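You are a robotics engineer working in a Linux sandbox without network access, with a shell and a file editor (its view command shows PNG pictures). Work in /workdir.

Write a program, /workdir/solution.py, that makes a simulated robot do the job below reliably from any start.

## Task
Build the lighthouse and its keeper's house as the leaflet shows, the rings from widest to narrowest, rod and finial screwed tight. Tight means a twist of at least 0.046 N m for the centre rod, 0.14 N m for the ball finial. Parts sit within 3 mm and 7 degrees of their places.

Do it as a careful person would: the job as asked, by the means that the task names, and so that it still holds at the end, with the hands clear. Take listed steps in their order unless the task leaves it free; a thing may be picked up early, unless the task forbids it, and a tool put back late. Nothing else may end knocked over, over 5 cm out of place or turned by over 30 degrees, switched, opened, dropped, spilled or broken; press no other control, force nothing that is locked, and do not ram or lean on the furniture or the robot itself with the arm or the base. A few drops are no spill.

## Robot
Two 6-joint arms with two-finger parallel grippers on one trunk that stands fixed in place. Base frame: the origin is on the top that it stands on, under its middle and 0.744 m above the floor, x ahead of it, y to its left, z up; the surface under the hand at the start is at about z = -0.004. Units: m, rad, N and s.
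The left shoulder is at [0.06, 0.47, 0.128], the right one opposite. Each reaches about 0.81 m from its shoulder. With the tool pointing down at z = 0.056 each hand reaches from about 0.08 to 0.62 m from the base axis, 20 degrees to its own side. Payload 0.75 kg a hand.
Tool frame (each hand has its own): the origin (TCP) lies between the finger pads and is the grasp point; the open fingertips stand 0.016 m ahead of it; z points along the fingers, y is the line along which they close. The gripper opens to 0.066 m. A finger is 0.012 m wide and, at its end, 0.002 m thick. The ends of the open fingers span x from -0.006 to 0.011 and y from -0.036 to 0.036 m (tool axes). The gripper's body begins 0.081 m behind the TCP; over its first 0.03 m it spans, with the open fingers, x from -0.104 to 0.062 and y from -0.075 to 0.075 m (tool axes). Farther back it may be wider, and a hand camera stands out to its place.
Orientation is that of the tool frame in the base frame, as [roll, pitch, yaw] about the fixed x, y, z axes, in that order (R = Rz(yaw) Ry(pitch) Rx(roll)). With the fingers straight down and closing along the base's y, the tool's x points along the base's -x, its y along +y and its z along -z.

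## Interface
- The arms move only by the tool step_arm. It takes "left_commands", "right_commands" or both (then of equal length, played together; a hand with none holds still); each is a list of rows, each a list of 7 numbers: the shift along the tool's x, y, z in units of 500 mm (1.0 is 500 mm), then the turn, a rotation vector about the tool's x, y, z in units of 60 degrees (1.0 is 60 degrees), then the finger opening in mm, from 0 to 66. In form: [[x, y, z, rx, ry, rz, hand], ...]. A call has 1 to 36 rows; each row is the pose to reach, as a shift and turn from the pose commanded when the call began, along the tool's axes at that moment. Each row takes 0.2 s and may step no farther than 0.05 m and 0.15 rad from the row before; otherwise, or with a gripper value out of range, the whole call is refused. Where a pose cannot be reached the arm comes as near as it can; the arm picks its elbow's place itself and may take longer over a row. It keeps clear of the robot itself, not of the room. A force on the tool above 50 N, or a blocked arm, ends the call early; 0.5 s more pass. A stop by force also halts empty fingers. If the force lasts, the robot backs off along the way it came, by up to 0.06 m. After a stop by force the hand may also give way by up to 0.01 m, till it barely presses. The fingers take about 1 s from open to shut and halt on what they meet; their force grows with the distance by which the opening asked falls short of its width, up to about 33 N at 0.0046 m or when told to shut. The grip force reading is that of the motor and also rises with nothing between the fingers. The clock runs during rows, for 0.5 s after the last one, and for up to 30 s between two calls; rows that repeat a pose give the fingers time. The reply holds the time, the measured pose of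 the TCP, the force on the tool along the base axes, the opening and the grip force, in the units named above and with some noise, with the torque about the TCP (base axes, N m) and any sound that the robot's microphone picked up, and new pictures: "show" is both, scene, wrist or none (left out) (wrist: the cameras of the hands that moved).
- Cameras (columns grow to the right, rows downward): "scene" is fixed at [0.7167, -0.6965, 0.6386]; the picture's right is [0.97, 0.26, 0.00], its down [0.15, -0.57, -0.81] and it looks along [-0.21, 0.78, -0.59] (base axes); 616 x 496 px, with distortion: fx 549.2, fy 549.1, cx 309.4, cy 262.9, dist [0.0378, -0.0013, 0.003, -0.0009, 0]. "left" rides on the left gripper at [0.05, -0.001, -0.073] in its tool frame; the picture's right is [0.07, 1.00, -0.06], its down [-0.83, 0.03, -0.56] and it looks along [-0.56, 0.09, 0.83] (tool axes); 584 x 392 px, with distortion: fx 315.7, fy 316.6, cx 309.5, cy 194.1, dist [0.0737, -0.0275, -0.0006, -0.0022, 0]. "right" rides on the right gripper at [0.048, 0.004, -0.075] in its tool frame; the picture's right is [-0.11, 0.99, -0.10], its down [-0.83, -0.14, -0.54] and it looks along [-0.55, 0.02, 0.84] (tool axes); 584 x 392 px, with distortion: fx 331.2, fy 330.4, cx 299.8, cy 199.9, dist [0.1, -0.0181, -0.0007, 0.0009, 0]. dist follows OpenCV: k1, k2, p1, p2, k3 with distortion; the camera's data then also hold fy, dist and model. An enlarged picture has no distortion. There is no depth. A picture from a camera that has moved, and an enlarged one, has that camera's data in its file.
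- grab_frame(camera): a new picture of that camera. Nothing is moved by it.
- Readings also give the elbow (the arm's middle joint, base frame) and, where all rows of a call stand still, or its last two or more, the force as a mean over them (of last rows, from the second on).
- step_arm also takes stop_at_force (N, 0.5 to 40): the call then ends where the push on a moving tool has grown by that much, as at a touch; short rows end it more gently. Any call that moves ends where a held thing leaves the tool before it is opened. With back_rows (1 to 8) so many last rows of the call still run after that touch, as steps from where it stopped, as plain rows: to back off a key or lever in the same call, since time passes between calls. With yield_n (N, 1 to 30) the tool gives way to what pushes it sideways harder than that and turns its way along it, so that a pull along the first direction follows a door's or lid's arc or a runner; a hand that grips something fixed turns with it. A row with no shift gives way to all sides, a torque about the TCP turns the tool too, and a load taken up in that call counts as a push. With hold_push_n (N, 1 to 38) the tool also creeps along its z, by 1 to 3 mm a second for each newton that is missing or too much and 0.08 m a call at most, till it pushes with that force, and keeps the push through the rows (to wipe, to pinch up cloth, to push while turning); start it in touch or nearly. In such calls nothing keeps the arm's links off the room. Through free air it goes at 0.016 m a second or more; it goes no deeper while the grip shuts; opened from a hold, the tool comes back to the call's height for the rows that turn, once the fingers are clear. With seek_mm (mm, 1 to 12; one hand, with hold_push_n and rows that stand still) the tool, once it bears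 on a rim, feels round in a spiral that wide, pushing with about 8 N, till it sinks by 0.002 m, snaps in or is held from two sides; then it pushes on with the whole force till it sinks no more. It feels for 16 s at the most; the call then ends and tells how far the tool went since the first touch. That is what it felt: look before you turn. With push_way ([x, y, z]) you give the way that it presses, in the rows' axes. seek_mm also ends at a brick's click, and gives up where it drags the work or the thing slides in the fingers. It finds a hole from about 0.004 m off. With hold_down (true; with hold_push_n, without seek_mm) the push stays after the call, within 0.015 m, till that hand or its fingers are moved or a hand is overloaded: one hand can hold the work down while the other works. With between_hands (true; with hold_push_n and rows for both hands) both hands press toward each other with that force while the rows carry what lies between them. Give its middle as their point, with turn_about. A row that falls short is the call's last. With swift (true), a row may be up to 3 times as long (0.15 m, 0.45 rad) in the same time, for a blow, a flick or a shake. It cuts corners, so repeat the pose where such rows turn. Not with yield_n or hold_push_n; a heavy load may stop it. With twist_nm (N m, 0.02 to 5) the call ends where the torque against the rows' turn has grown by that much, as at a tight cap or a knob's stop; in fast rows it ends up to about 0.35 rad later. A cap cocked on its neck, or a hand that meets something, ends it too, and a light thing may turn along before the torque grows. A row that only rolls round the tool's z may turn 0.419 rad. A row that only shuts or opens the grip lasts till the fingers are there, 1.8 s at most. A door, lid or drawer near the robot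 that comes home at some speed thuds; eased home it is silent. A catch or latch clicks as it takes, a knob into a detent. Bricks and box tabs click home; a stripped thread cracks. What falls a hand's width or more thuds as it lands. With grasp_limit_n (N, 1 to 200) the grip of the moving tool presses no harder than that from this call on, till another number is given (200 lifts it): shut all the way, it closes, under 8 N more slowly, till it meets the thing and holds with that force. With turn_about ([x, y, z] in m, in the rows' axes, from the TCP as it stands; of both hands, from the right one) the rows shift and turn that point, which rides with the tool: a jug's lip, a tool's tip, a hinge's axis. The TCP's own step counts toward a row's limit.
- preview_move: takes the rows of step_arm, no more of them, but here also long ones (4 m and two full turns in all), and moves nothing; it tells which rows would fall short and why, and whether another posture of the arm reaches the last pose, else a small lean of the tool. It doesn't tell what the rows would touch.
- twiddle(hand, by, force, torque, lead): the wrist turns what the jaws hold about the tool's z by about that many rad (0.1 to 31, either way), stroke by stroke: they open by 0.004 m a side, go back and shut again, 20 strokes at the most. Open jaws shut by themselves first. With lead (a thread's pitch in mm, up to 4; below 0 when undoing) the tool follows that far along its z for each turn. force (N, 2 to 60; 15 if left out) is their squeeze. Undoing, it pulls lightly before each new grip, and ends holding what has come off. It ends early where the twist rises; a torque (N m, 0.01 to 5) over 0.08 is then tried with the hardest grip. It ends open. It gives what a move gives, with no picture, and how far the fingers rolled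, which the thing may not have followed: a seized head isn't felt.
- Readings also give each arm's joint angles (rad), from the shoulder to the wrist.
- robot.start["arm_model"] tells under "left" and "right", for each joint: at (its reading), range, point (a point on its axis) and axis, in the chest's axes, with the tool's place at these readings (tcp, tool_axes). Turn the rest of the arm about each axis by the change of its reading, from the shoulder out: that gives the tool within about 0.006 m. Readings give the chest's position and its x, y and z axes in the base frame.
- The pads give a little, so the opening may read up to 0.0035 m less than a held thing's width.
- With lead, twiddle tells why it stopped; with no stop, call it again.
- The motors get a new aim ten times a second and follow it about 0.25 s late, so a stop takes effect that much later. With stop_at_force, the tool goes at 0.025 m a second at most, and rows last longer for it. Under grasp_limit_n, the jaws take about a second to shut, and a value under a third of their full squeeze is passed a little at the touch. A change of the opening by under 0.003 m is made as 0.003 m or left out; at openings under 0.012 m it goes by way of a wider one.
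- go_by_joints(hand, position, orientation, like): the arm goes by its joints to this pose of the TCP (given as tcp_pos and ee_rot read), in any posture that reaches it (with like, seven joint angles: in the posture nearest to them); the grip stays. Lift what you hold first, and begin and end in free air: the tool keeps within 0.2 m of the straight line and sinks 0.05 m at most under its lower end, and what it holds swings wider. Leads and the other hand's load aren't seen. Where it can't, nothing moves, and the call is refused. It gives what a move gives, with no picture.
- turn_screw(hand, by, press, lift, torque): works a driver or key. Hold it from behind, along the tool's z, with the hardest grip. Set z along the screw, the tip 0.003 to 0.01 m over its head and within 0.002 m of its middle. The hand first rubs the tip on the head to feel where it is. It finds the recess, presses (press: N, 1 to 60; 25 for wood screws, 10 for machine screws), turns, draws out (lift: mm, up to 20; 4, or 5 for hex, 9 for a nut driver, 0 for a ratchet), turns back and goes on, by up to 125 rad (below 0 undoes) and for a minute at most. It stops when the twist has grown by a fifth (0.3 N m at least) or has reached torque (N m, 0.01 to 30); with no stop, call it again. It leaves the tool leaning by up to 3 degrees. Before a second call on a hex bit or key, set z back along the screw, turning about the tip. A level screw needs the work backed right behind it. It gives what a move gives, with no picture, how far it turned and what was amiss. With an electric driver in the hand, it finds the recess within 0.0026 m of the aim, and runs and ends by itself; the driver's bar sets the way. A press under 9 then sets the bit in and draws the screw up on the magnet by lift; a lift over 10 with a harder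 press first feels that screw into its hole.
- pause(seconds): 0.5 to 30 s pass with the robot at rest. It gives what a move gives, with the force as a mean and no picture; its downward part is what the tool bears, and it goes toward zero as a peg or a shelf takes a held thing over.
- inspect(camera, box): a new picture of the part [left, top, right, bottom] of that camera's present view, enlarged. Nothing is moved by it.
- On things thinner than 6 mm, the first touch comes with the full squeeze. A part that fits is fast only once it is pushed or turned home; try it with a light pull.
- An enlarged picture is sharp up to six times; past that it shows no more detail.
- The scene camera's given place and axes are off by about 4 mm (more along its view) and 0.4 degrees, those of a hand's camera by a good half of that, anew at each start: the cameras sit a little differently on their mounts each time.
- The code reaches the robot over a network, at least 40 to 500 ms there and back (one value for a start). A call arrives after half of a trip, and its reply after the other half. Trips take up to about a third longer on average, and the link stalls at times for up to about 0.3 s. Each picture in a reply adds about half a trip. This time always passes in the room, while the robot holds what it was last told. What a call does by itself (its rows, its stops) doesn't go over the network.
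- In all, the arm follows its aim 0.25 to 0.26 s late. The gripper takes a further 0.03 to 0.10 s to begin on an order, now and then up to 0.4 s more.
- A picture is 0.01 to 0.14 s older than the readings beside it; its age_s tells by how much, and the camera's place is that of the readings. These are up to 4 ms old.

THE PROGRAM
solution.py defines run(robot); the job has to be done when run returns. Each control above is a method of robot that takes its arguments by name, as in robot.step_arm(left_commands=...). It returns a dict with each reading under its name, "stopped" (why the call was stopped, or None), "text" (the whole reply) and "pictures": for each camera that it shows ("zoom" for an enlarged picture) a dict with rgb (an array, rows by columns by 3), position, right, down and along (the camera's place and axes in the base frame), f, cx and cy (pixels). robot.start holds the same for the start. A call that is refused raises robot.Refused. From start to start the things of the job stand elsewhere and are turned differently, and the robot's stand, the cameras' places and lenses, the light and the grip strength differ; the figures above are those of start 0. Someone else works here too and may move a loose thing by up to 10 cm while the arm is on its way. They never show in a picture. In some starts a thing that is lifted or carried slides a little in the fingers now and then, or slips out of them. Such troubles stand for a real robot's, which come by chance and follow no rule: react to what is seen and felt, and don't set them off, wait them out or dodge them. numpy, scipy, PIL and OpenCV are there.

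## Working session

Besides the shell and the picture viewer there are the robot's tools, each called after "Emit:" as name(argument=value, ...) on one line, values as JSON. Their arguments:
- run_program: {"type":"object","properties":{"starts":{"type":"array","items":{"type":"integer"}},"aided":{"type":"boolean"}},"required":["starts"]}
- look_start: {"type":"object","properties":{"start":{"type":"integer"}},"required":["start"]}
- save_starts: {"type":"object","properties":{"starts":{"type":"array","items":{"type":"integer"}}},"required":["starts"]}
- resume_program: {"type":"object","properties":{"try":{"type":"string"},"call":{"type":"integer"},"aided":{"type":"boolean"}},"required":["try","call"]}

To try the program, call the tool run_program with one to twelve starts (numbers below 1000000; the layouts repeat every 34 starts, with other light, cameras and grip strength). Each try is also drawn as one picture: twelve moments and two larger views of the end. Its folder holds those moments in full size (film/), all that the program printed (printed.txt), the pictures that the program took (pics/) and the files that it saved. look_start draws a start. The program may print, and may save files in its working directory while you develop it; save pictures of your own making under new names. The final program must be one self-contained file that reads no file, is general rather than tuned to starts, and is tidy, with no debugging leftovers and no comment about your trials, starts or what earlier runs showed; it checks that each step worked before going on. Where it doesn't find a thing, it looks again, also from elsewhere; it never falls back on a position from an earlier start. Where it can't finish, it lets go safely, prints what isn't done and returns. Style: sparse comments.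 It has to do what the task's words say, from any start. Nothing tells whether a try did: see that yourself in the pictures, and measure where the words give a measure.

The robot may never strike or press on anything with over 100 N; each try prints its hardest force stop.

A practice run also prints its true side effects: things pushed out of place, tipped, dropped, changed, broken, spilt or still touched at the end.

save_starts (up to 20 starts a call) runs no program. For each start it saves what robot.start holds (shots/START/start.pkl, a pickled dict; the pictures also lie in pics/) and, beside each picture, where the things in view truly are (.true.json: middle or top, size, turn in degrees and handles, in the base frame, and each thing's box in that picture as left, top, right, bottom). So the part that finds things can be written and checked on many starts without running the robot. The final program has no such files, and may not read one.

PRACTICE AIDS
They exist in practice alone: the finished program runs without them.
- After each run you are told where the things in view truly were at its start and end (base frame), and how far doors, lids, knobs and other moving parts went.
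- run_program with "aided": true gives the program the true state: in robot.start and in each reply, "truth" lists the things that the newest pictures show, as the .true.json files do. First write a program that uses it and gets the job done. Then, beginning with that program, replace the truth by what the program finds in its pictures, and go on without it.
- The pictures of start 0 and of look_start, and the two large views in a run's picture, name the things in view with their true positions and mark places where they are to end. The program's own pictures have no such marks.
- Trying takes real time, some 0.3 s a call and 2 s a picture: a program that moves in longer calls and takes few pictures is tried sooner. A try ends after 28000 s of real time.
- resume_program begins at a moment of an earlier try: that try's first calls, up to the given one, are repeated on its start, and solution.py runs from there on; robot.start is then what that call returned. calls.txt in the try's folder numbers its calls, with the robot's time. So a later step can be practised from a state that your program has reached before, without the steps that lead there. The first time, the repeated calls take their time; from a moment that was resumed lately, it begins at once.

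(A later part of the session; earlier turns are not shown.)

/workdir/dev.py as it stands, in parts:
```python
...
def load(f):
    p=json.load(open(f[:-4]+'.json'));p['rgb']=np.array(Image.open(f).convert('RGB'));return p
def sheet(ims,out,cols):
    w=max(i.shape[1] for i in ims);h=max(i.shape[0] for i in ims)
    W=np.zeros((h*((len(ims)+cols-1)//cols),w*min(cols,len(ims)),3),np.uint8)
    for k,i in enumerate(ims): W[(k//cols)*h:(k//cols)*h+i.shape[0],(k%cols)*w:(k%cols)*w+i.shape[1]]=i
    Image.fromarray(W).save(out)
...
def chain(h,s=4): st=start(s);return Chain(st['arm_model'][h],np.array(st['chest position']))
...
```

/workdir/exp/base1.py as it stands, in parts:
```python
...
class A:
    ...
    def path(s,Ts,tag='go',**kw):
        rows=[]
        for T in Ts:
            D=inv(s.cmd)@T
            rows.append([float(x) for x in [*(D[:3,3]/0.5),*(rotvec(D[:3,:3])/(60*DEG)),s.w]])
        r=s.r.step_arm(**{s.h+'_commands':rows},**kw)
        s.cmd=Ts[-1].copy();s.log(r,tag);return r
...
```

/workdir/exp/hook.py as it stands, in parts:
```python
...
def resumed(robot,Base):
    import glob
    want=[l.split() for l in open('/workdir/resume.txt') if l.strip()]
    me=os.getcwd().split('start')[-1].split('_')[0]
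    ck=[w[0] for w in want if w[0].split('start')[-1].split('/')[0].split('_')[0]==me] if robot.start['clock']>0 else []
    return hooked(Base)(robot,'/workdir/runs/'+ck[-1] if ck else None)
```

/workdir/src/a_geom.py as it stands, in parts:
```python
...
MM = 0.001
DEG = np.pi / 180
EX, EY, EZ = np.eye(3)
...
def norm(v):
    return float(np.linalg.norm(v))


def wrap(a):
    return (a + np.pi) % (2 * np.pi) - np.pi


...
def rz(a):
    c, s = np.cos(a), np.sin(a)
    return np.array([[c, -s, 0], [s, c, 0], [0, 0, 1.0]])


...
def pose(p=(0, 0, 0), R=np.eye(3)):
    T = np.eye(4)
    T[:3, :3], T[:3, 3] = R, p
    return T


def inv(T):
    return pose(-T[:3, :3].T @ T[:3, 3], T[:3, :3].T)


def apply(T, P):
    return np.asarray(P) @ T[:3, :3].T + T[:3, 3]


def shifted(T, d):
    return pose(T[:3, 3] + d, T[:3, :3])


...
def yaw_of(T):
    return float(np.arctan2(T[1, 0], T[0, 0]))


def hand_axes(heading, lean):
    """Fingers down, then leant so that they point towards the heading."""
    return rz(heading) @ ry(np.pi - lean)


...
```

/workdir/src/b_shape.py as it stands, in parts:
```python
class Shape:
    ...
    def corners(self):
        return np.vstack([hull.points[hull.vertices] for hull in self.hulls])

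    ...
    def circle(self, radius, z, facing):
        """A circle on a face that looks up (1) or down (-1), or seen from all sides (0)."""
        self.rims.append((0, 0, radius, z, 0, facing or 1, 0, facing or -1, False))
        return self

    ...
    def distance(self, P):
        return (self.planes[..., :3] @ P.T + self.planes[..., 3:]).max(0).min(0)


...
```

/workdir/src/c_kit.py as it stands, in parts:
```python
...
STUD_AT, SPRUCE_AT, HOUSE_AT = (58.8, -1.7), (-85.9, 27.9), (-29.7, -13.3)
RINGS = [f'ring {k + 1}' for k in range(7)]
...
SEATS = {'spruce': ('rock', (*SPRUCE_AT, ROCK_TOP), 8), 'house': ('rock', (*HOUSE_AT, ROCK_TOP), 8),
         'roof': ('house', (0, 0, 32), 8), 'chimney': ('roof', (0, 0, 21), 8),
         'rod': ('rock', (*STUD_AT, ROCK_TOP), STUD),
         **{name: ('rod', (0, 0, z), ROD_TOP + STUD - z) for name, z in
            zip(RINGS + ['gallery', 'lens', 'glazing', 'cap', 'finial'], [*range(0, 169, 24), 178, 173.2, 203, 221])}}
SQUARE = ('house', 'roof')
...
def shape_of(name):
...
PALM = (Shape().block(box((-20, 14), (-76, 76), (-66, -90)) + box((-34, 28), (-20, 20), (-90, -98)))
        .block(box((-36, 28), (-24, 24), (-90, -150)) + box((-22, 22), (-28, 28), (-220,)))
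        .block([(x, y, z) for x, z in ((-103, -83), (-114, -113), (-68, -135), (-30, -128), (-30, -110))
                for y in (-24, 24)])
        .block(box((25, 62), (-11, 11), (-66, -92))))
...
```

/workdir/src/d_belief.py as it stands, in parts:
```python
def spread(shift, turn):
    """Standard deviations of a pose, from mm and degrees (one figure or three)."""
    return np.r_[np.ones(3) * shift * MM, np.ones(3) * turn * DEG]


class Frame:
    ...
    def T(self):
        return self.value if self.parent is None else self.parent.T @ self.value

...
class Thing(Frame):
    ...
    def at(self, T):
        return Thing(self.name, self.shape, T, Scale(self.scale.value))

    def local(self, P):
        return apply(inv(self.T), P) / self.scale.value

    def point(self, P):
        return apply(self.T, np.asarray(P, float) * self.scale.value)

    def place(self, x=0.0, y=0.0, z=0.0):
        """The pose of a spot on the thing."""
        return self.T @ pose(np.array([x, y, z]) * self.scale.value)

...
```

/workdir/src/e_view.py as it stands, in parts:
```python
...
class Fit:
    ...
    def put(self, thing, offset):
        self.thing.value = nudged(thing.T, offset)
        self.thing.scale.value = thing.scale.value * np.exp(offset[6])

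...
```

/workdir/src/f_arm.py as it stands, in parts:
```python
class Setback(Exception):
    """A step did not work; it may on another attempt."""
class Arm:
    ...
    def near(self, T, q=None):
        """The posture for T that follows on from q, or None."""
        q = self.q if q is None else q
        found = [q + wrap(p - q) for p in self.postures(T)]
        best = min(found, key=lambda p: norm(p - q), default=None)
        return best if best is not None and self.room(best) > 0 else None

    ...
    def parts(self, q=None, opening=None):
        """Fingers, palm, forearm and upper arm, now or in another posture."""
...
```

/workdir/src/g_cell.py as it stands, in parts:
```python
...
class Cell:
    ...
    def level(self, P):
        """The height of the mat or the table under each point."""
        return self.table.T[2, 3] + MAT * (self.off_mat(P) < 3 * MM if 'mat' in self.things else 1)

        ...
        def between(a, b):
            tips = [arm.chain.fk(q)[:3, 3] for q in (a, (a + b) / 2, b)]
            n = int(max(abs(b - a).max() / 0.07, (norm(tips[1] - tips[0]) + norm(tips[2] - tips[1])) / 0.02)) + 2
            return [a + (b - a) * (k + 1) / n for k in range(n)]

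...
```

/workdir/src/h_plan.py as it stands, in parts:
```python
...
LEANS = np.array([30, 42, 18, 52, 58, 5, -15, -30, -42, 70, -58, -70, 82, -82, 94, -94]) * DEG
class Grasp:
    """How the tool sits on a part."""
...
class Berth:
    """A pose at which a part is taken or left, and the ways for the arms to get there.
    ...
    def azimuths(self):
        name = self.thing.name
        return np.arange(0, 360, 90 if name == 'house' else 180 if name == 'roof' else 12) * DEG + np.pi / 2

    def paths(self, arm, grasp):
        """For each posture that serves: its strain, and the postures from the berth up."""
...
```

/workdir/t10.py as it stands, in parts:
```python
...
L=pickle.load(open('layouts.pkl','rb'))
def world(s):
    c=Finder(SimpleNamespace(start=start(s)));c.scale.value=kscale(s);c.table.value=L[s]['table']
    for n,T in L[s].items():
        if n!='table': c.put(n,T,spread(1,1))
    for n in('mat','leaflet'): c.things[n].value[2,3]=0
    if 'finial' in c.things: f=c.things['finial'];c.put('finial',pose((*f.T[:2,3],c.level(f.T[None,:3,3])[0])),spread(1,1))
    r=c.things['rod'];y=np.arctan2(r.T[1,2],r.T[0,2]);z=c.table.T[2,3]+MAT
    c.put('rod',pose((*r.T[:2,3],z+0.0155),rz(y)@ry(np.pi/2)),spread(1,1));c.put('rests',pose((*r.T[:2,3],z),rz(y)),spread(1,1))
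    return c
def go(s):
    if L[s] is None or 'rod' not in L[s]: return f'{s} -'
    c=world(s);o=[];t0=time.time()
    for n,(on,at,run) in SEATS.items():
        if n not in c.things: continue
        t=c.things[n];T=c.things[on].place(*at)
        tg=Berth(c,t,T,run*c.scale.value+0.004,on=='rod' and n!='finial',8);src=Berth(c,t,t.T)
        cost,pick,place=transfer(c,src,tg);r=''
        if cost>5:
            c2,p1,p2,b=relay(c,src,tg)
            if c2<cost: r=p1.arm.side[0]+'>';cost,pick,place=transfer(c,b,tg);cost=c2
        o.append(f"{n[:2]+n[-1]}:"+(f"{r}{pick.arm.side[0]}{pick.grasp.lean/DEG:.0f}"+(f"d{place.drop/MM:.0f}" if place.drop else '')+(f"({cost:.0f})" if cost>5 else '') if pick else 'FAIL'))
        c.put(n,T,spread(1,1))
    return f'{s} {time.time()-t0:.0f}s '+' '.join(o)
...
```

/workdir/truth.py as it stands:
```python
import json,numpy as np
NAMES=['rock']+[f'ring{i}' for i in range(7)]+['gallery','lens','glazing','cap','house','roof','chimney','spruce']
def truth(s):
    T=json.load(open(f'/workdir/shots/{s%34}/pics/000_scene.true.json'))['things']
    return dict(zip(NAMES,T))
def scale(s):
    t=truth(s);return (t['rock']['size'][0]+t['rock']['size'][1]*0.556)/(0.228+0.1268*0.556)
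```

Emit:
run_program(starts=[68], aided=true)

```text
start 68: the program ran to its end; ended at 184 s after 134 calls; force stops 0; side effects: none; picture: runs/021_start68/film.png
truly, at the start (base frame, m): rock base middle [0.398, 0.112, 0.016], turned 97.0 degrees; tower ring middle [0.375, -0.163, 0.013], turned -51.0 degrees; tower ring middle [0.573, -0.151, 0.013], turned -157.0 degrees; tower ring middle [0.382, 0.258, 0.013], turned 54.0 degrees; tower ring middle [0.573, 0.328, 0.013], turned -168.0 degrees; tower ring middle [0.419, -0.226, 0.013], turned -28.0 degrees; tower ring middle [0.578, 0.197, 0.013], turned 25.0 degrees; tower ring middle [0.542, 0.488, 0.013], turned -9.0 degrees; gallery middle [0.36, -0.249, 0.01], turned -119.0 degrees; beacon lens middle [0.572, 0.112, 0.011], turned 180.0 degrees; lamp glazing middle [0.301, 0.366, 0.016], turned -164.0 degrees; tower roof middle [0.491, -0.298, 0.004], turned -111.0 degrees; keeper house middle [0.304, 0.441, 0.02], turned 170.0 degrees; house roof middle [0.391, -0.08, 0.015], turned 161.0 degrees; chimney middle [0.433, 0.544, 0.006], turned 27.0 degrees; toy spruce middle [0.57, -0.004, 0.03], turned -85.0 degrees
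truly, at the end (base frame, m): rock base middle [0.398, 0.112, 0.016], turned 97.0 degrees; tower ring middle [0.375, -0.163, 0.013], turned -51.0 degrees; tower ring middle [0.573, -0.151, 0.013], turned -157.0 degrees; tower ring middle [0.382, 0.258, 0.013], turned 54.0 degrees; tower ring middle [0.573, 0.328, 0.013], turned -168.0 degrees; tower ring middle [0.419, -0.226, 0.013], turned -28.0 degrees; tower ring middle [0.578, 0.197, 0.013], turned 25.0 degrees; tower ring middle [0.542, 0.488, 0.013], turned -9.0 degrees; gallery middle [0.36, -0.249, 0.01], turned -119.0 degrees; beacon lens middle [0.572, 0.112, 0.011], turned 180.0 degrees; lamp glazing middle [0.301, 0.366, 0.016], turned -164.0 degrees; tower roof middle [0.491, -0.298, 0.004], turned -111.0 degrees; keeper house middle [0.304, 0.441, 0.02], turned 170.0 degrees; house roof middle [0.391, -0.08, 0.015], turned 161.0 degrees; chimney middle [0.433, 0.544, 0.006], turned 27.0 degrees; toy spruce middle [0.57, -0.004, 0.03], turned -85.0 degrees
```

```bash
cd /workdir; cat runs/021_start68/log.txt | cut -c1-200 | tail -22
```

```text
left 30 D [0.4 0.5 0.3 0.4 0.9] [ 0.3 -2.6  1.2  1.1  0.5] dt 0.9 [-0.3  1.2 -6.2 -1.5  6.6  0.2]
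left 30 E [0.3 0.2 0.2 0.2 0.9] [ 0.6  0.2 -0.5  0.3 -0.6] dt 1.9 [-0.8 -2.9  5.   3.9 -5.5 -1.6]
left 42 D [0.8 0.6 0.7 0.6 0.6] [-0.8 -0.1 -0.7  2.1  0. ] dt 0.9 [-0.  -0.8 -4.9 -4.2  2.2  5.9]
left 42 E [0.2 0.9 0.2 0.2 0.8] [-0.1 -0.3 -0.8  0.   0.8] dt 1.9 [ 0.3 -1.1  1.7 -0.7 -0.8  1.5]
left 58 D [0.6 1.  0.3 0.9 0.2] [-0.1  0.3 -1.1  0.3  0.7] dt 0.9 [ 0.2 -2.5  2.   0.7  2.7 -1.8]
left 58 E [0.6 0.2 0.3 0.4 1. ] [ 0.   0.1 -0.2 -0.2 -0.9] dt 1.9 [ -0.7   1.4  -2.9  14.9   0.7 -12.3]
left 82 D [0.2 0.2 0.6 0.2 0.9] [-0.6 -1.   1.1 -0.1 -0.2] dt 0.9 [ 0.6  1.4  1.3 11.4 -4.5 -6. ]
left 82 E [0.5 0.2 0.4 0.8 0.2] [-0.2 -0.1  0.1 -0.3 -1. ] dt 1.9 [  1.3   0.    4.2  10.3  -6.5 -15.2]
right 30 D [1.  0.4 1.3 0.8 1.5] [ 1.3  0.4  0.6 -0.1 -3.6] dt 0.9 [ -0.1   5.6 -10.3  -0.2   8.3  -2.3]
right 30 E [0.2 0.2 0.4 0.3 0.8] [ 0.   0.6 -0.2  0.2 -0.4] dt 1.9 [ 2.5 -0.1 -0.  -7.9 -1.3  4.3]
right 42 D [0.4 0.8 0.4 1.2 0.9] [ 1.2 -0.8  0.5  0.6  0.2] dt 0.9 [ 0.5  1.  -5.5  2.   9.6  2.7]
right 42 E [0.9 0.7 0.6 0.2 1.1] [ 1.2 -1.1  0.3 -0.2  0.2] dt 1.8 [-0.5  0.4 -0.4  0.2  1.2 -2.6]
right 58 D [0.4 0.5 1.  0.4 0.9] [ 0.3  1.1  0.4 -1.1  1.1] dt 0.9 [ -0.7   0.5   1.2   7.5  -0.  -11.7]
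right 58 E [0.4 0.7 0.7 0.2 0.2] [ 0.4  0.2 -0.4  0.1 -0.9] dt 1.9 [ 1.1 -0.1 -0.4 -6.3  3.8  7.5]
right 82 D [0.5 1.1 0.1 1.  1.6] [-0.1 -2.8 -0.4  0.9  0.8] dt 0.9 [ 1.1 -0.4 -1.5 -3.4 -0.8  5. ]
right 82 E [0.  0.2 0.3 0.2 0.6] [-0.1  0.4  0.1  0.1 -0.5] dt 1.9 [ 0.3 -1.1 -1.1 -1.3  5.6 -1.5]
D [ 6.   7.1  7.1  7.6 10.2] [ 7.4 14.9  8.1 10.1 14. ]
E [4.6 5.1 4.3 3.7 7.8] [5.  4.9 3.9 2.  7.1]
```

```bash
cd /workdir
cat >> dev.py <<'E'
def ck(path,cls=None):
    class U(pickle.Unpickler):
        def persistent_load(u,i): return None if i=='robot' else shape_of(i[1]) if i[0]=='shape' else globals()[i[1]]
    n,tr,d=U(open(path if os.path.exists(path) else '/workdir/runs/'+path,'rb')).load()
    c=object.__new__(cls or Handler);c.__dict__.update(d);c.truth=tr;return c
def topview(c,extra=(),k=700):
    im=np.full((int(.85*k),int(1.4*k),3),255,np.uint8)
    for t in sorted(list(c.things.values())+list(extra),key=lambda t:t.name!='mat'):
        for h in t.shape.hulls:
            X=t.point(h.points);uv=np.c_[(X[:,1]+.7)*k,X[:,0]*k].astype(np.int32)
            cv2.polylines(im,[cv2.convexHull(uv)],True,(200,0,0) if t in extra else (0,0,0),1)
        if t not in extra: cv2.putText(im,t.name[:3]+t.name[-1],(int((t.T[1,3]+.7)*k)-12,int(t.T[0,3]*k)),0,.33,(0,0,255))
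    for a in c.arms: cv2.circle(im,(int((a.chain.shoulder[1]+.7)*k),int(.06*k)),int(.6*k),(0,200,0))
    return im
E
cat > t12.py <<'E'
from t10 import *
ims=[]
for s in range(34):
    if L[s] is not None and 'rod' in L[s]:
        c=world(s);r=c.things['rod'];m=r.point((0,0,110))
        print(s,'rod mid',(m[:2]/MM).round(),'top heading %.0f'%(np.arctan2(r.T[1,2],r.T[0,2])/DEG),'dist',[round(norm((m-a.chain.shoulder)[:2]),2) for a in c.arms],'stud',[round(norm((c.things['rock'].point((*STUD_AT,0))-a.chain.shoulder)[:2]),2) for a in c.arms],'house',[round(norm((c.things['rock'].point((*HOUSE_AT,0))-a.chain.shoulder)[:2]),2) for a in c.arms],'yaw %.0f'%(yaw_of(c.things['rock'].T)/DEG))
        if s in(2,3,5,6): ims.append(topview(c,k=520))
sheet(ims,'v/m.png',2)
E
python3 t12.py
```

```text
0 rod mid [535. 139.] top heading 96 dist [0.58, 0.77] stud [0.45, 0.72] house [0.52, 0.66] yaw 97
1 rod mid [545. -79.] top heading -100 dist [0.73, 0.62] stud [0.59, 0.57] house [0.66, 0.51] yaw 84
2 rod mid [732.  66.] top heading 84 dist [0.78, 0.86] stud [0.62, 0.55] house [0.69, 0.49] yaw 76
3 rod mid [595. 148.] top heading -80 dist [0.62, 0.82] stud [0.49, 0.72] house [0.57, 0.68] yaw 113
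4 rod mid [598. -44.] top heading -94 dist [0.74, 0.69] stud [0.6, 0.61] house [0.67, 0.54] yaw 79
5 rod mid [669. 364.] top heading 95 dist [0.62, 1.03] stud [0.58, 0.62] house [0.66, 0.57] yaw 101
6 rod mid [699. 107.] top heading -81 dist [0.73, 0.86] stud [0.57, 0.6] house [0.65, 0.57] yaw 118
7 rod mid [541.  82.] top heading -81 dist [0.62, 0.73] stud [0.52, 0.66] house [0.59, 0.6] yaw 92
8 rod mid [620.  88.] top heading -87 dist [0.68, 0.79] stud [0.52, 0.73] house [0.6, 0.69] yaw 110
9 rod mid [580.  -8.] top heading -87 dist [0.71, 0.7] stud [0.57, 0.65] house [0.64, 0.58] yaw 84
10 rod mid [582.  24.] top heading -77 dist [0.69, 0.72] stud [0.6, 0.61] house [0.69, 0.6] yaw 118
11 rod mid [609. -71.] top heading -92 dist [0.77, 0.68] stud [0.62, 0.61] house [0.7, 0.57] yaw 98
12 rod mid [578. 104.] top heading -77 dist [0.63, 0.77] stud [0.51, 0.69] house [0.59, 0.66] yaw 115
13 rod mid [542.  82.] top heading -84 dist [0.62, 0.73] stud [0.49, 0.68] house [0.56, 0.62] yaw 98
14 rod mid [557.  85.] top heading -78 dist [0.63, 0.75] stud [0.52, 0.66] house [0.59, 0.62] yaw 101
15 rod mid [599.  25.] top heading -83 dist [0.7, 0.73] stud [0.57, 0.63] house [0.64, 0.58] yaw 99
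16 rod mid [601. -32.] top heading -92 dist [0.74, 0.7] stud [0.62, 0.64] house [0.68, 0.57] yaw 75
17 rod mid [561.  79.] top heading -79 dist [0.64, 0.74] stud [0.53, 0.69] house [0.6, 0.63] yaw 92
18 rod mid [557.  70.] top heading -76 dist [0.64, 0.73] stud [0.52, 0.67] house [0.59, 0.6] yaw 88
19 rod mid [784. 410.] top heading 90 dist [0.73, 1.14] stud [0.54, 0.71] house [0.61, 0.66] yaw 98
20 rod mid [558. -84.] top heading -80 dist [0.75, 0.63] stud [0.6, 0.56] house [0.68, 0.51] yaw 92
21 rod mid [565.   2.] top heading 100 dist [0.69, 0.69] stud [0.56, 0.61] house [0.64, 0.57] yaw 105
22 rod mid [591. -48.] top heading -95 dist [0.74, 0.68] stud [0.63, 0.63] house [0.68, 0.56] yaw 71
23 rod mid [ 532. -147.] top heading -99 dist [0.78, 0.57] stud [0.64, 0.54] house [0.7, 0.47] yaw 68
24 rod mid [582.  -1.] top heading -82 dist [0.7, 0.7] stud [0.55, 0.63] house [0.63, 0.57] yaw 93
25 rod mid [571.  67.] top heading -86 dist [0.65, 0.74] stud [0.5, 0.68] house [0.58, 0.63] yaw 99
26 rod mid [595. -55.] top heading -88 dist [0.75, 0.68] stud [0.61, 0.62] house [0.69, 0.56] yaw 85
27 rod mid [626. -23.] top heading -94 dist [0.75, 0.72] stud [0.6, 0.65] house [0.66, 0.58] yaw 76
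28 rod mid [ 564. -115.] top heading -100 dist [0.77, 0.62] stud [0.63, 0.57] house [0.71, 0.52] yaw 96
29 rod mid [565. -70.] top heading -105 dist [0.74, 0.64] stud [0.58, 0.58] house [0.65, 0.52] yaw 88
30 rod mid [756. 207.] top heading 84 dist [0.74, 0.97] stud [0.68, 0.57] house [0.74, 0.5] yaw 73
31 rod mid [584.  -0.] top heading -99 dist [0.7, 0.7] stud [0.55, 0.67] house [0.61, 0.6] yaw 79
32 rod mid [592. -41.] top heading -100 dist [0.74, 0.68] stud [0.61, 0.61] house [0.69, 0.55] yaw 87
33 rod mid [612.  88.] top heading -82 dist [0.67, 0.78] stud [0.56, 0.7] house [0.63, 0.64] yaw 94
```

View /workdir/v/m.png

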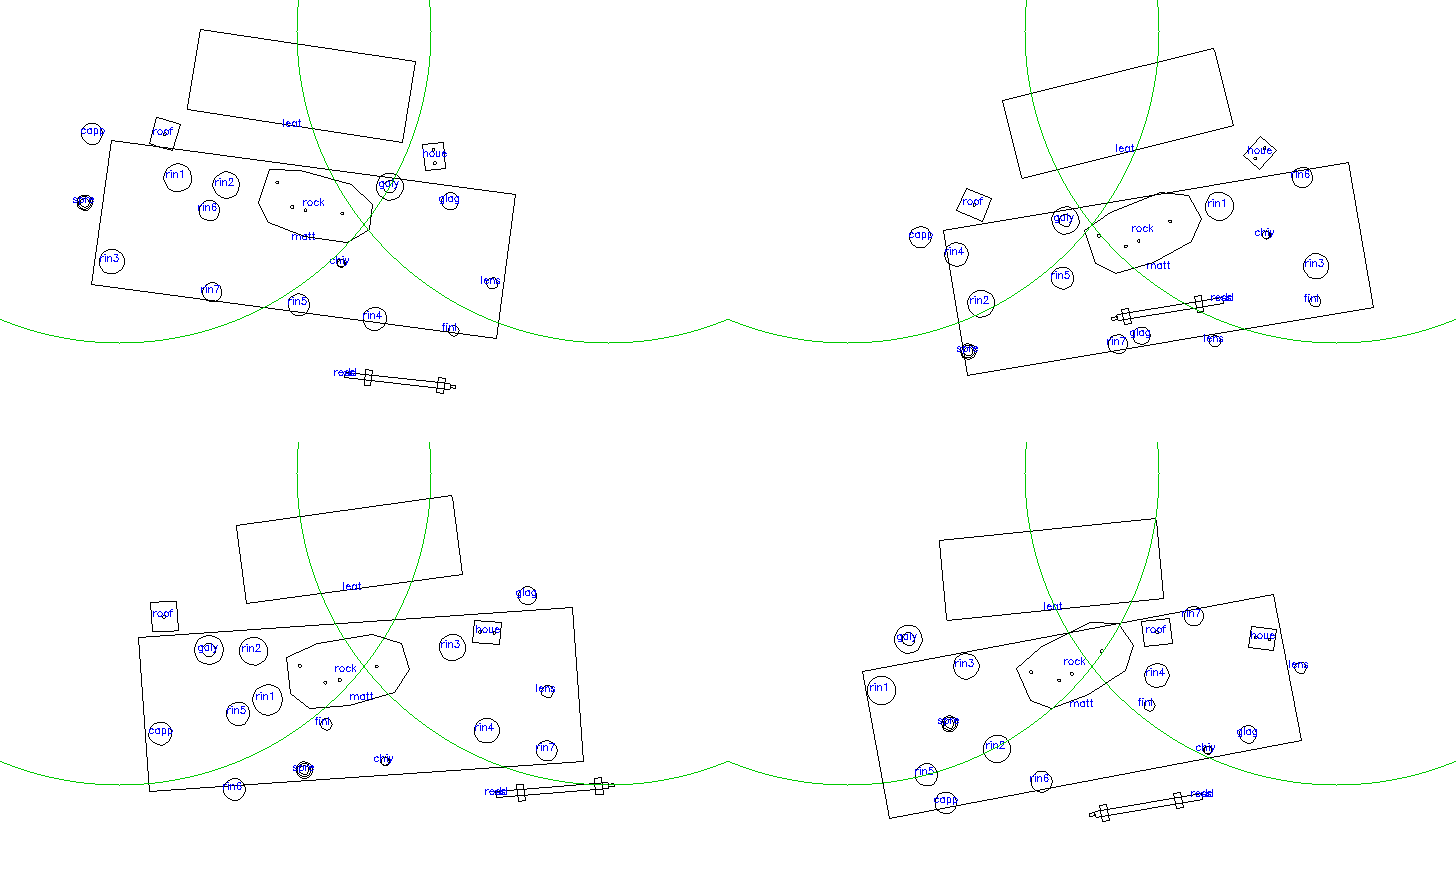

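```bash
cd /workdir && cat > t12.py <<'E'
from t10 import *
for s in range(34):
    c=world(s);r=c.things['rod'];m=c.things['mat']
    print(s,m.local(r.point((0,0,114)))[:2].round(),round(wrap(np.arctan2(r.T[1,2],r.T[0,2])-yaw_of(m.T))/DEG),m.local(c.things['rock'].T[:3,3])[:2].round(),end=' | ')
for p in('017_start68/ck22.pkl','017_start72/ck27.pkl','017_start73/ck25.pkl'):
    c=ck(p);r=c.things['rod'];m=c.things['mat']
    print('\n',p,m.local(r.point((0,0,114))).round(),round(wrap(np.arctan2(r.T[1,2],r.T[0,2])-yaw_of(m.T))/DEG))
E
python3 t12.py
```

```text
0 [84. 16.] 90 [-66.  -4.] | 1 [86.  8.] -90 [-78.  -2.] | 2 [262. 235.] 91 [-71.  13.] | 3 [85.  5.] -90 [-79. -18.] | 4 [85. 10.] -90 [-88.  -8.] | 5 [199. 360.] 91 [-56. -25.] | 6 [219.  89.] -91 [-85.   4.] | 7 [78.  1.] -90 [-57. -25.] | 8 [85.  8.] -91 [-61.  21.] | 9 [86.  6.] -90 [-57.  14.] | 10 [86.  6.] -90 [-40. -32.] | 11 [84.  8.] -90 [-71.  15.] | 12 [87. 11.] -90 [-52.   5.] | 13 [87.  6.] -90 [-62.   5.] | 14 [86.  8.] -90 [-67.  -7.] | 15 [85.  6.] -90 [-94. -13.] | 16 [86.  7.] -89 [-59.  -5.] | 17 [86.  8.] -89 [-50.   1.] | 18 [85.  7.] -90 [-63.   9.] | 19 [271. 369.] 90 [-53.   0.] | 20 [98.  2.] -80 [-66.   8.] | 21 [82. 15.] 91 [-68.   9.] | 22 [84.  8.] -90 [-49.  -2.] | 23 [84.  9.] -90 [-60.  25.] | 24 [85.  8.] -90 [-78.  26.] | 25 [85.  9.] -90 [-74.  16.] | 26 [85.  8.] -90 [-57.  20.] | 27 [85.  7.] -90 [-86.   2.] | 28 [85.  9.] -90 [-54.   9.] | 29 [83.  7.] -91 [-89. -16.] | 30 [225. 361.] 89 [-51.  -5.] | 31 [80. 14.] -90 [-73.  20.] | 32 [86.  8.] -90 [-59. -35.] | 33 [85.  5.] -90 [-61. -20.] | 
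 017_start68/ck22.pkl [84.  8. 21.] -90

 017_start72/ck27.pkl [83.  7. 20.] -90

 017_start73/ck25.pkl [84.  8. 20.] -90
```

```bash
cd /workdir && python3 - <<'E'
p='t10.py';s=open(p).read()
s=s.replace("r=c.things['rod'];y=np.arctan2(r.T[1,2],r.T[0,2]);","m=c.things['mat'];r=c.put('rod',m.place(84.5,7.5+114),spread(1,1));y=yaw_of(m.T)-np.pi/2;")
open(p,'w').write(s)
E
cat > t12.py <<'E'
from t10 import *
def why(c,arm,q,op,thing):
    best=(9,)
    for part,more in zip(arm.parts(q,op),(0.005,0,-.004,-.004)):
        for t in c.things.values():
            if t is not thing and t.name!='mat': best=min(best,(round(part.distance(t.point(t.shape.skin)).min()+more,3),part.name.split()[1],t.name))
    return best
for s in (5,6,10):
    c=world(s)
    for n in('spruce','house'): on,at,run=SEATS[n];c.put(n,c.things[on].place(*at),spread(1,1))
    t=c.things['roof'];T=c.things['house'].place(0,0,32);b=Berth(c,t,T,0.012,False,8)
    for arm in c.arms:
        for lean in LEANS:
            for az in b.azimuths():
                g=Grasp(t,az,lean)
                for st,path in b.paths(arm,g):
                    if st<12: print(s,arm.side,round(lean/DEG),round(az/DEG),'%.1f'%st,[why(c,arm,q,62,t) for q in (path[0],path[-1])])
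E
python3 t12.py
```

```text
5 right 30 270 0.1 [(np.float64(0.01), 'fingers', 'house'), (np.float64(0.049), 'fingers', 'spruce')]
5 right 30 270 0.9 [(np.float64(0.01), 'fingers', 'house'), (np.float64(0.049), 'fingers', 'spruce')]
5 right 42 270 0.2 [(np.float64(0.008), 'fingers', 'spruce'), (np.float64(0.045), 'forearm', 'leaflet')]
5 right 42 270 0.6 [(np.float64(0.008), 'fingers', 'spruce'), (np.float64(0.045), 'forearm', 'leaflet')]
5 right 18 270 0.1 [(np.float64(0.01), 'fingers', 'house'), (np.float64(0.039), 'upper', 'leaflet')]
5 right 18 270 3.1 [(np.float64(0.01), 'fingers', 'house'), (np.float64(0.039), 'upper', 'leaflet')]
5 right 52 270 0.3 [(np.float64(0.005), 'fingers', 'spruce'), (np.float64(0.027), 'forearm', 'leaflet')]
5 right 52 270 0.4 [(np.float64(0.005), 'fingers', 'spruce'), (np.float64(0.027), 'forearm', 'leaflet')]
5 right 58 270 0.3 [(np.float64(0.004), 'fingers', 'spruce'), (np.float64(0.014), 'forearm', 'leaflet')]
5 right 58 270 0.4 [(np.float64(0.004), 'fingers', 'spruce'), (np.float64(0.014), 'forearm', 'leaflet')]
5 right 5 270 0.5 [(np.float64(0.01), 'fingers', 'house'), (np.float64(0.021), 'upper', 'leaflet')]
5 right -15 90 0.2 [(np.float64(0.01), 'fingers', 'house'), (np.float64(0.031), 'upper', 'leaflet')]
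5 right -15 90 10.0 [(np.float64(0.01), 'fingers', 'house'), (np.float64(0.031), 'upper', 'leaflet')]
5 right -30 90 0.2 [(np.float64(0.01), 'fingers', 'house'), (np.float64(0.05), 'fingers', 'spruce')]
5 right -30 90 0.8 [(np.float64(0.01), 'fingers', 'house'), (np.float64(0.05), 'fingers', 'spruce')]
5 right -42 90 0.2 [(np.float64(0.007), 'fingers', 'spruce'), (np.float64(0.044), 'forearm', 'leaflet')]
5 right -42 90 0.6 [(np.float64(0.007), 'fingers', 'spruce'), (np.float64(0.044), 'forearm', 'leaflet')]
5 right 70 270 0.4 [(np.float64(-0.001), 'forearm', 'leaflet'), (np.float64(0.001), 'forearm', 'leaflet')]
5 right 70 270 0.2 [(np.float64(-0.001), 'forearm', 'leaflet'), (np.float64(0.001), 'forearm', 'leaflet')]
5 right -58 90 0.3 [(np.float64(0.003), 'fingers', 'spruce'), (np.float64(0.013), 'forearm', 'leaflet')]
5 right -58 90 0.4 [(np.float64(0.003), 'fingers', 'spruce'), (np.float64(0.013), 'forearm', 'leaflet')]
5 right -70 90 0.3 [(np.float64(-0.001), 'forearm', 'leaflet'), (np.float64(-0.0), 'forearm', 'leaflet')]
5 right -70 90 0.3 [(np.float64(-0.001), 'forearm', 'leaflet'), (np.float64(-0.0), 'forearm', 'leaflet')]
5 right 82 270 0.5 [(np.float64(-0.019), 'forearm', 'leaflet'), (np.float64(-0.02), 'forearm', 'leaflet')]
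5 right 82 270 0.2 [(np.float64(-0.019), 'forearm', 'leaflet'), (np.float64(-0.02), 'forearm', 'leaflet')]
5 right -82 90 0.4 [(np.float64(-0.019), 'forearm', 'leaflet'), (np.float64(-0.022), 'forearm', 'leaflet')]
5 right -82 90 0.3 [(np.float64(-0.019), 'forearm', 'leaflet'), (np.float64(-0.022), 'forearm', 'leaflet')]
5 right 94 270 0.7 [(np.float64(-0.032), 'forearm', 'leaflet'), (np.float64(-0.032), 'forearm', 'leaflet')]
5 right 94 270 0.2 [(np.float64(-0.032), 'forearm', 'leaflet'), (np.float64(-0.032), 'forearm', 'leaflet')]
5 right -94 90 0.5 [(np.float64(-0.031), 'forearm', 'leaflet'), (np.float64(-0.03), 'forearm', 'leaflet')]
5 right -94 90 0.4 [(np.float64(-0.031), 'forearm', 'leaflet'), (np.float64(-0.03), 'forearm', 'leaflet')]
6 right 30 270 0.1 [(np.float64(0.011), 'fingers', 'house'), (np.float64(0.049), 'fingers', 'spruce')]
6 right 30 270 1.5 [(np.float64(0.011), 'fingers', 'house'), (np.float64(0.049), 'fingers', 'spruce')]
6 right 42 270 0.4 [(np.float64(0.008), 'fingers', 'spruce'), (np.float64(0.041), 'forearm', 'leaflet')]
6 right 42 270 0.9 [(np.float64(0.008), 'fingers', 'spruce'), (np.float64(0.041), 'forearm', 'leaflet')]
6 right 18 270 0.1 [(np.float64(0.01), 'fingers', 'house'), (np.float64(0.035), 'upper', 'leaflet')]
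6 right 52 270 0.9 [(np.float64(0.004), 'fingers', 'spruce'), (np.float64(0.019), 'forearm', 'leaflet')]
6 right 52 270 1.0 [(np.float64(0.004), 'fingers', 'spruce'), (np.float64(0.019), 'forearm', 'leaflet')]
6 right 58 270 0.8 [(np.float64(0.001), 'forearm', 'leaflet'), (np.float64(0.005), 'forearm', 'leaflet')]
6 right 58 270 0.6 [(np.float64(0.001), 'forearm', 'leaflet'), (np.float64(0.005), 'forearm', 'leaflet')]
6 right 5 270 0.3 [(np.float64(-0.028), 'upper', 'leaflet'), (np.float64(-0.028), 'upper', 'leaflet')]
6 right -15 90 0.4 [(np.float64(0.01), 'fingers', 'house'), (np.float64(0.027), 'upper', 'leaflet')]
6 right -30 90 0.3 [(np.float64(0.011), 'fingers', 'house'), (np.float64(0.044), 'palm', 'leaflet')]
6 right -30 90 1.4 [(np.float64(0.011), 'fingers', 'house'), (np.float64(0.044), 'palm', 'leaflet')]
6 right -42 90 0.4 [(np.float64(0.005), 'fingers', 'spruce'), (np.float64(0.027), 'palm', 'leaflet')]
6 right -42 90 0.8 [(np.float64(0.005), 'fingers', 'spruce'), (np.float64(0.027), 'palm', 'leaflet')]
6 right 70 270 0.7 [(np.float64(-0.013), 'forearm', 'leaflet'), (np.float64(-0.013), 'forearm', 'leaflet')]
6 right 70 270 0.2 [(np.float64(-0.013), 'forearm', 'leaflet'), (np.float64(-0.013), 'forearm', 'leaflet')]
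6 right -58 90 0.7 [(np.float64(-0.0), 'palm', 'leaflet'), (np.float64(0.005), 'forearm', 'leaflet')]
6 right -58 90 0.7 [(np.float64(-0.0), 'palm', 'leaflet'), (np.float64(0.005), 'forearm', 'leaflet')]
6 right -70 90 0.5 [(np.float64(-0.013), 'forearm', 'leaflet'), (np.float64(-0.013), 'forearm', 'leaflet')]
6 right -70 90 0.3 [(np.float64(-0.013), 'forearm', 'leaflet'), (np.float64(-0.013), 'forearm', 'leaflet')]
6 right 82 270 1.0 [(np.float64(-0.031), 'forearm', 'leaflet'), (np.float64(-0.031), 'forearm', 'leaflet')]
6 right 82 270 0.1 [(np.float64(-0.031), 'forearm', 'leaflet'), (np.float64(-0.031), 'forearm', 'leaflet')]
6 right -82 90 0.6 [(np.float64(-0.032), 'forearm', 'leaflet'), (np.float64(-0.031), 'forearm', 'leaflet')]
6 right -82 90 0.6 [(np.float64(-0.032), 'forearm', 'leaflet'), (np.float64(-0.031), 'forearm', 'leaflet')]
6 right 94 270 1.8 [(np.float64(-0.031), 'forearm', 'leaflet'), (np.float64(-0.031), 'forearm', 'leaflet')]
6 right 94 270 0.1 [(np.float64(-0.031), 'forearm', 'leaflet'), (np.float64(-0.031), 'forearm', 'leaflet')]
6 right -94 90 0.6 [(np.float64(-0.031), 'forearm', 'leaflet'), (np.float64(-0.031), 'forearm', 'leaflet')]
6 right -94 90 1.4 [(np.float64(-0.031), 'forearm', 'leaflet'), (np.float64(-0.031), 'forearm', 'leaflet')]
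10 right 30 270 0.1 [(np.float64(0.01), 'fingers', 'house'), (np.float64(0.036), 'upper', 'leaflet')]
10 right 30 270 3.0 [(np.float64(0.01), 'fingers', 'house'), (np.float64(0.036), 'upper', 'leaflet')]
10 right 42 270 0.4 [(np.float64(0.008), 'fingers', 'spruce'), (np.float64(0.046), 'fingers', 'spruce')]
10 right 42 270 1.0 [(np.float64(0.008), 'fingers', 'spruce'), (np.float64(0.046), 'fingers', 'spruce')]
10 right 18 270 0.1 [(np.float64(-0.004), 'upper', 'leaflet'), (np.float64(-0.003), 'upper', 'leaflet')]
10 right 52 270 1.6 [(np.float64(0.005), 'fingers', 'spruce'), (np.float64(0.042), 'fingers', 'spruce')]
10 right 52 270 1.7 [(np.float64(0.005), 'fingers', 'spruce'), (np.float64(0.042), 'fingers', 'spruce')]
10 right 58 270 1.4 [(np.float64(0.003), 'fingers', 'spruce'), (np.float64(0.034), 'forearm', 'leaflet')]
10 right 58 270 1.3 [(np.float64(0.003), 'fingers', 'spruce'), (np.float64(0.034), 'forearm', 'leaflet')]
10 right -15 90 0.6 [(np.float64(-0.004), 'upper', 'leaflet'), (np.float64(-0.004), 'upper', 'leaflet')]
10 right -30 90 0.3 [(np.float64(0.01), 'fingers', 'house'), (np.float64(0.038), 'upper', 'leaflet')]
10 right -30 90 2.7 [(np.float64(0.01), 'fingers', 'house'), (np.float64(0.038), 'upper', 'leaflet')]
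10 right -42 90 0.5 [(np.float64(0.006), 'fingers', 'spruce'), (np.float64(0.045), 'fingers', 'spruce')]
10 right -42 90 0.9 [(np.float64(0.006), 'fingers', 'spruce'), (np.float64(0.045), 'fingers', 'spruce')]
10 right 70 270 0.8 [(np.float64(-0.0), 'fingers', 'spruce'), (np.float64(0.021), 'forearm', 'leaflet')]
10 right 70 270 0.2 [(np.float64(-0.0), 'fingers', 'spruce'), (np.float64(0.021), 'forearm', 'leaflet')]
10 right -58 90 1.3 [(np.float64(0.002), 'fingers', 'spruce'), (np.float64(0.033), 'forearm', 'leaflet')]
10 right -58 90 1.3 [(np.float64(0.002), 'fingers', 'spruce'), (np.float64(0.033), 'forearm', 'leaflet')]
10 right -70 90 0.6 [(np.float64(-0.0), 'fingers', 'spruce'), (np.float64(0.021), 'forearm', 'leaflet')]
10 right -70 90 0.4 [(np.float64(-0.0), 'fingers', 'spruce'), (np.float64(0.021), 'forearm', 'leaflet')]
10 right 82 270 1.2 [(np.float64(-0.003), 'fingers', 'spruce'), (np.float64(0.007), 'forearm', 'leaflet')]
10 right 82 270 0.1 [(np.float64(-0.003), 'fingers', 'spruce'), (np.float64(0.007), 'forearm', 'leaflet')]
10 right -82 90 0.7 [(np.float64(-0.003), 'fingers', 'spruce'), (np.float64(0.007), 'forearm', 'leaflet')]
10 right -82 90 0.7 [(np.float64(-0.003), 'fingers', 'spruce'), (np.float64(0.007), 'forearm', 'leaflet')]
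10 right 94 270 2.6 [(np.float64(-0.024), 'upper', 'leaflet'), (np.float64(-0.01), 'forearm', 'leaflet')]
10 right 94 270 0.1 [(np.float64(-0.024), 'upper', 'leaflet'), (np.float64(-0.01), 'forearm', 'leaflet')]
10 right -94 90 0.7 [(np.float64(-0.024), 'upper', 'leaflet'), (np.float64(-0.01), 'forearm', 'leaflet')]
10 right -94 90 2.1 [(np.float64(-0.024), 'upper', 'leaflet'), (np.float64(-0.01), 'forearm', 'leaflet')]
```

```bash
cd /workdir && cat > src/h_plan.py <<'E'


# The fingertips' heights over a part's foot, the best first; how far ahead of the TCP its axis lies; its width (mm).
HOLDS = {'spruce': ((3.5, 7), 7, 31.8), 'house': ((9, 16), 2, 42), 'roof': ((3.5, 8), 6, 56),
         'chimney': ((4, 8), 8, 16.8), 'rod': ((125, 100, 150, 175, 80), 8, 11.8), 'gallery': ((2,), 9, 56),
         'lens': ((8, 12), 7, 22.7), 'glazing': ((15, 20), 6, 35.2), 'cap': ((2.2, 4), 10, 44),
         'finial': ((6, 9), 8, 22.2), **{name: ((6, 12), 6, 57 - 3.2 * k) for k, name in enumerate(RINGS)}}
LEANS = np.array([30, 42, 18, 52, 58, 5, -15, -30, -42, 70, -58, -70, 82, -82, 94, -94, 104]) * DEG


class Hold:
    """How the tool sits on a part, but for the turns that leave the part the same."""

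    def __init__(self, name, T, width, cost=0.0):
        self.T, self.width, self.cost = T, width, cost
        self.turns = np.arange(0, 360, 180 if name in SQUARE else 6 if name == 'rod' else 12) * DEG

    def grasp(self, turn):
        return pose(R=rz(turn)) @ self.T


def pinch(heading, lean, floor, depth):
    """The tool's pose on an upright part."""
    R = hand_axes(heading, lean)
    tip = min(R[2] @ (x, 0, 16 - depth) for x in (-4.9, 4.9))
    return pose(((floor - tip) * EZ - R @ (1.4, 0, depth)) * MM, R)


def holds_for(thing, lying):
    """All holds in which the part clears the palm, the best first."""
    (floors, depth, width), name, holds = HOLDS[thing.name], thing.name, []
    sides = {'house': [(0, 42, 0), (90, 52, 0)], 'roof': [(90, 56, 0), (0, 50, 2.5)]}.get(name, [(0, width, 0)])
    depth = max(depth, 18.5 - width / 2) if lying else depth
    for (heading, width, extra), (k, floor), (m, lean) in itertools.product(sides, enumerate(floors), enumerate(LEANS)):
        T = pinch(heading * DEG, lean, 1.6 if extra else floor, depth)
        if PALM.distance(apply(inv(T), thing.shape.skin * thing.scale.value) / MM).min() > 3 and not (extra and k):
            holds.append(Hold(name, T, width * thing.scale.value / MM, extra + 0.5 * k + 0.12 * m))
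    return sorted(holds, key=lambda hold: hold.cost)


def backed_off(T, by=0.025):
    return shifted(T, by * (EZ - T[:3, 2]))


class Berth:
    """A pose at which a part is taken or left, and the ways for the arms to get there.

    The part comes down from a height of run; if it slides, it can be let go above its place."""

    def __init__(self, cell, thing, T, run=0.0, slides=False, spares=(16, 9)):
        self.thing, self.T, self.run, self.slides, self.spares = thing, T, run, slides, spares
        self.obstacles = {arm: cell.obstacles(arm, [thing], arms=False) for arm in cell.arms}
        foot = thing.at(T).point(thing.shape.corners)
        self.lying = abs(T[2, 2]) < 0.7 and (foot[:, 2] - cell.level(foot)).min() < 5 * MM
        self.known = {}

    def paths(self, arm, tool):
        """For each posture that serves: its strain, and the postures from the berth up."""
        if norm(apply(tool, (0, 0, -0.2)) - arm.chain.shoulder) > 0.615 or tool[2, 2] > 0.3:
            return
        poses = [shifted(tool, h * EZ) for h in np.linspace(0, self.run, int(np.ceil(self.run / 0.024)) + 1)]
        for q in arm.postures(backed_off(poses[-1])):
            path = [q if arm.room(q) > 0 else None]
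            for T in poses[::-1]:
                path.append(None if path[-1] is None else arm.near(T, path[-1]))
            if path[-1] is not None:
                yield max(arm.strain(q) for q in path), path[::-1]

    def best(self, arm, hold, least=0.006):
        """The cheapest stance with this hold, or None."""
        key = (arm, hold.T.round(4).tobytes(), least)
        if key not in self.known:
            options = [(*option, grasp) for grasp in map(hold.grasp, hold.turns)
                       for option in self.paths(arm, self.T @ grasp)]
            best = None
            for strain, path, grasp in sorted(options, key=lambda option: option[0]):
                for k, spare in enumerate(self.spares):
                    if strain + k + 0.35 < (best.cost if best else 12):
                        stance = self.stance(arm, grasp, path, min(hold.width + spare, 66), strain + k, least)
                        if stance and (best is None or stance.cost < best.cost):
                            best = stance
            self.known[key] = best
        return self.known[key]

    def stance(self, arm, grasp, path, opening, cost, least):
        rooms = []
        for q in path[::-1] if self.slides else path:
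            room = self.obstacles[arm].room(arm, q, opening, fingers=0.005)
            if room < least:
                break
            rooms.append(room)
        if len(rooms) < (min(5, len(path)) if self.slides else len(path)):
            return None
        drop = self.run * (len(path) - len(rooms)) / max(len(path) - 2, 1)
        cost += 0.012 / np.mean(rooms) + 8 * drop + (drop > 0.07)
        return SimpleNamespace(arm=arm, grasp=grasp, path=path, opening=opening, drop=drop, cost=cost)


def transfer(cell, source, target, barred=(), bound=np.inf):
    """The cheapest way to bring a part from one berth to another in one hold: its cost, and the stance to take it."""
    best = (bound, None)
    first, second = sorted((target, source), key=lambda berth: -len(berth.known))
    for hold, arm in itertools.product(holds_for(source.thing, source.lying), cell.arms):
        cost = hold.cost + 1.5 * sum(arm is other and norm(hold.T[2] - T[2]) < 0.1 for other, T in barred)
        if cost + 1 < best[0] and first.best(arm, hold) and cost + first.best(arm, hold).cost + 0.5 < best[0]:
            if second.best(arm, hold):
                cost += first.best(arm, hold).cost + second.best(arm, hold).cost
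                best = min(best, (cost, source.best(arm, hold)), key=lambda option: option[0])
    return best


def free_berths(cell, thing):
    """Free spots on the mat at which a part can be stood, those that both arms reach first."""
    mat, spots, taken = cell.things['mat'], [], []
    others = cell.obstacles(cell.arms[0], [thing], arms=False).points
    others = others[others[:, 2] < mat.T[2, 3] + 0.1, :2]
    radius = np.linalg.norm(thing.shape.corners[:, :2], axis=1).max()
    for x, y in itertools.product(np.linspace(-1, 1, 21) * (143 - radius), range(-360, 361, 12)):
        T = mat.place(x, y, 6.7)
        free = np.linalg.norm(others - T[:2, 3], axis=1).min() - radius * thing.scale.value
        if free > 0.009:
            spots.append((max(norm(T[:3, 3] - arm.chain.shoulder) for arm in cell.arms) - 2 * min(free, 0.03), T))
    for _, T in sorted(spots, key=lambda spot: spot[0]):
        if all(norm(T[:3, 3] - other) > 0.025 for other in taken):
            taken.append(T[:3, 3])
            for yaw in np.arange(0, 180, 22.5) * DEG if thing.name in SQUARE else [0]:
                yield Berth(cell, thing, T @ pose(R=rz(yaw)), 0.01, spares=(12,))


def route(cell, source, target, barred=()):
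    """The stance in which to take a part, and where to bring it: to the target, or first to a spot between."""
    cost, stance = transfer(cell, source, target, barred)
    best, found = (cost, stance, target), 0
    if cost > 6.5 and source.thing.name != 'rod':
        for berth in itertools.islice(free_berths(cell, source.thing), 160 if source.thing.name in SQUARE else 40):
            second, onward = transfer(cell, berth, target, bound=best[0] - 3)
            if onward:
                cost, stance = transfer(cell, source, berth, barred, best[0] - second - 2)
                best = (cost + second + 2, stance, berth) if stance else best
            found += best[1] is not None
            if found > 12:
                break
    if best[1] is None:
        raise Setback(f'no hand can bring the {source.thing.name} to its place')
    return best[1:]


def widest_swing(cell, thing, floor, depth, opening):
    """The arm and the grasps, clockwise, of the longest stroke round an upright part, and a posture to begin in."""
    best, step = (0, None, [], None), 6 * DEG
    for arm in cell.arms:
        obstacles = cell.obstacles(arm, [thing], arms=False)
        for lean in np.arange(0, 85, 10) * DEG:
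            runs = []
            for heading in np.arange(4 * np.pi, 0, -step):
                grasp = pinch(heading, lean, floor, depth)
                postures = [q for q in arm.postures(thing.T @ grasp) if arm.room(q) > 0.12 and abs(q[4]) > 0.35
                            and obstacles.room(arm, q, opening, fingers=0.012) > 0.014]
                runs = [next((run for run in runs if norm(q - run[-1][1]) < 0.8), []) + [(grasp, q)] for q in postures]
                for run in runs:
                    if len(run) - lean > best[0]:
                        best = (len(run) - lean, arm, [grasp for grasp, _ in run], run[len(run) // 2][1])
    return best[1:]
E
python3 - <<'E'
p='/workdir/t10.py';s=open(p).read()
a=s.index("        tg=Berth(");b=s.index("        c.put(n,T,spread(1,1))\n    return f")
s=s[:a]+'''        tg=Berth(c,t,T,run*c.scale.value+0.004,on=='rod' and n!='finial',(8,));src=Berth(c,t,t.T);r=''
        try:
            pick,b=route(c,src,tg)
            if b is not tg: r=pick.arm.side[0]+'>';src=b
            cost,pick=transfer(c,src,tg);place=tg.best(pick.arm,Hold(n,pick.grasp,pick.opening-12),0.003)
            ln=np.arctan2(-pick.grasp[2,0],-pick.grasp[2,2])/DEG
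            if r or cost>5 or n in('rod','ring 1') or (place.drop and n not in RINGS): o.append(f"{n[:2]+n[-1]}:{r}{pick.arm.side[0]}{ln:.0f}"+(f"d{place.drop/MM:.0f}" if place.drop else '')+(f"({cost:.0f})" if cost>5 else ''))
        except Setback: o.append(n+':FAIL')
        if n=='finial': c.put(n,T,spread(1,1));a,g,q=widest_swing(c,t,6,8,34);o.append(f'swing {a and a.side[0]}{len(g)*6-6}')
'''+s[b:]
open(p,'w').write(s)
E
timeout 560 python3 t10.py 0 1 2 3 4 5 6 7 8 9 10 11 12 13 14 15 2>&1 | cut -c1-260
```

```text
0 56s rod:l94 ri1:r58d44(5) gay:r>l30 cap:r>l30 swing l324
1 26s rod:r52 ri1:r58 swing r138
2 22s hoe:l>r30 rod:r52 ri1:r52d66 swing r120
3 59s rof:r>l42 rod:l94 ri1:l58 ri2:r>l42d66 cap:r>l30 swing l324
4 28s rod:r52 ri1:l58 swing r126
5 37s rod:r-58 ri1:r58 swing l126
6 32s rod:r-42 ri1:r58d45 swing l138
7 37s rod:l94 ri1:r58d46 swing l168
8 169s roof:FAIL rod:l104(7) ri1:l58 ring 3:FAIL ri4:r>l42d22 ri6:r>l30 gallery:FAIL cap:FAIL swing l168
9 115s roof:FAIL rod:l104(7) ring 1:FAIL ri2:r>l42d69 ri4:r>l52 gallery:FAIL swing l132
10 36s rod:l104 ri1:r58d23 swing l120
11 33s rod:r52 ri1:r52d66 lens:FAIL swing r108
12 75s rof:r>l42 rod:l104 ri1:r>l58 ri6:r>l30 gay:r>l30 les:l58(6) cap:r>l30 swing l174
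13 29s rod:r-42 ri1:l58 swing l324
14 32s rod:l104 ri1:r52d65 swing l174
15 29s rod:r52 ri1:r52d66 swing l144
```

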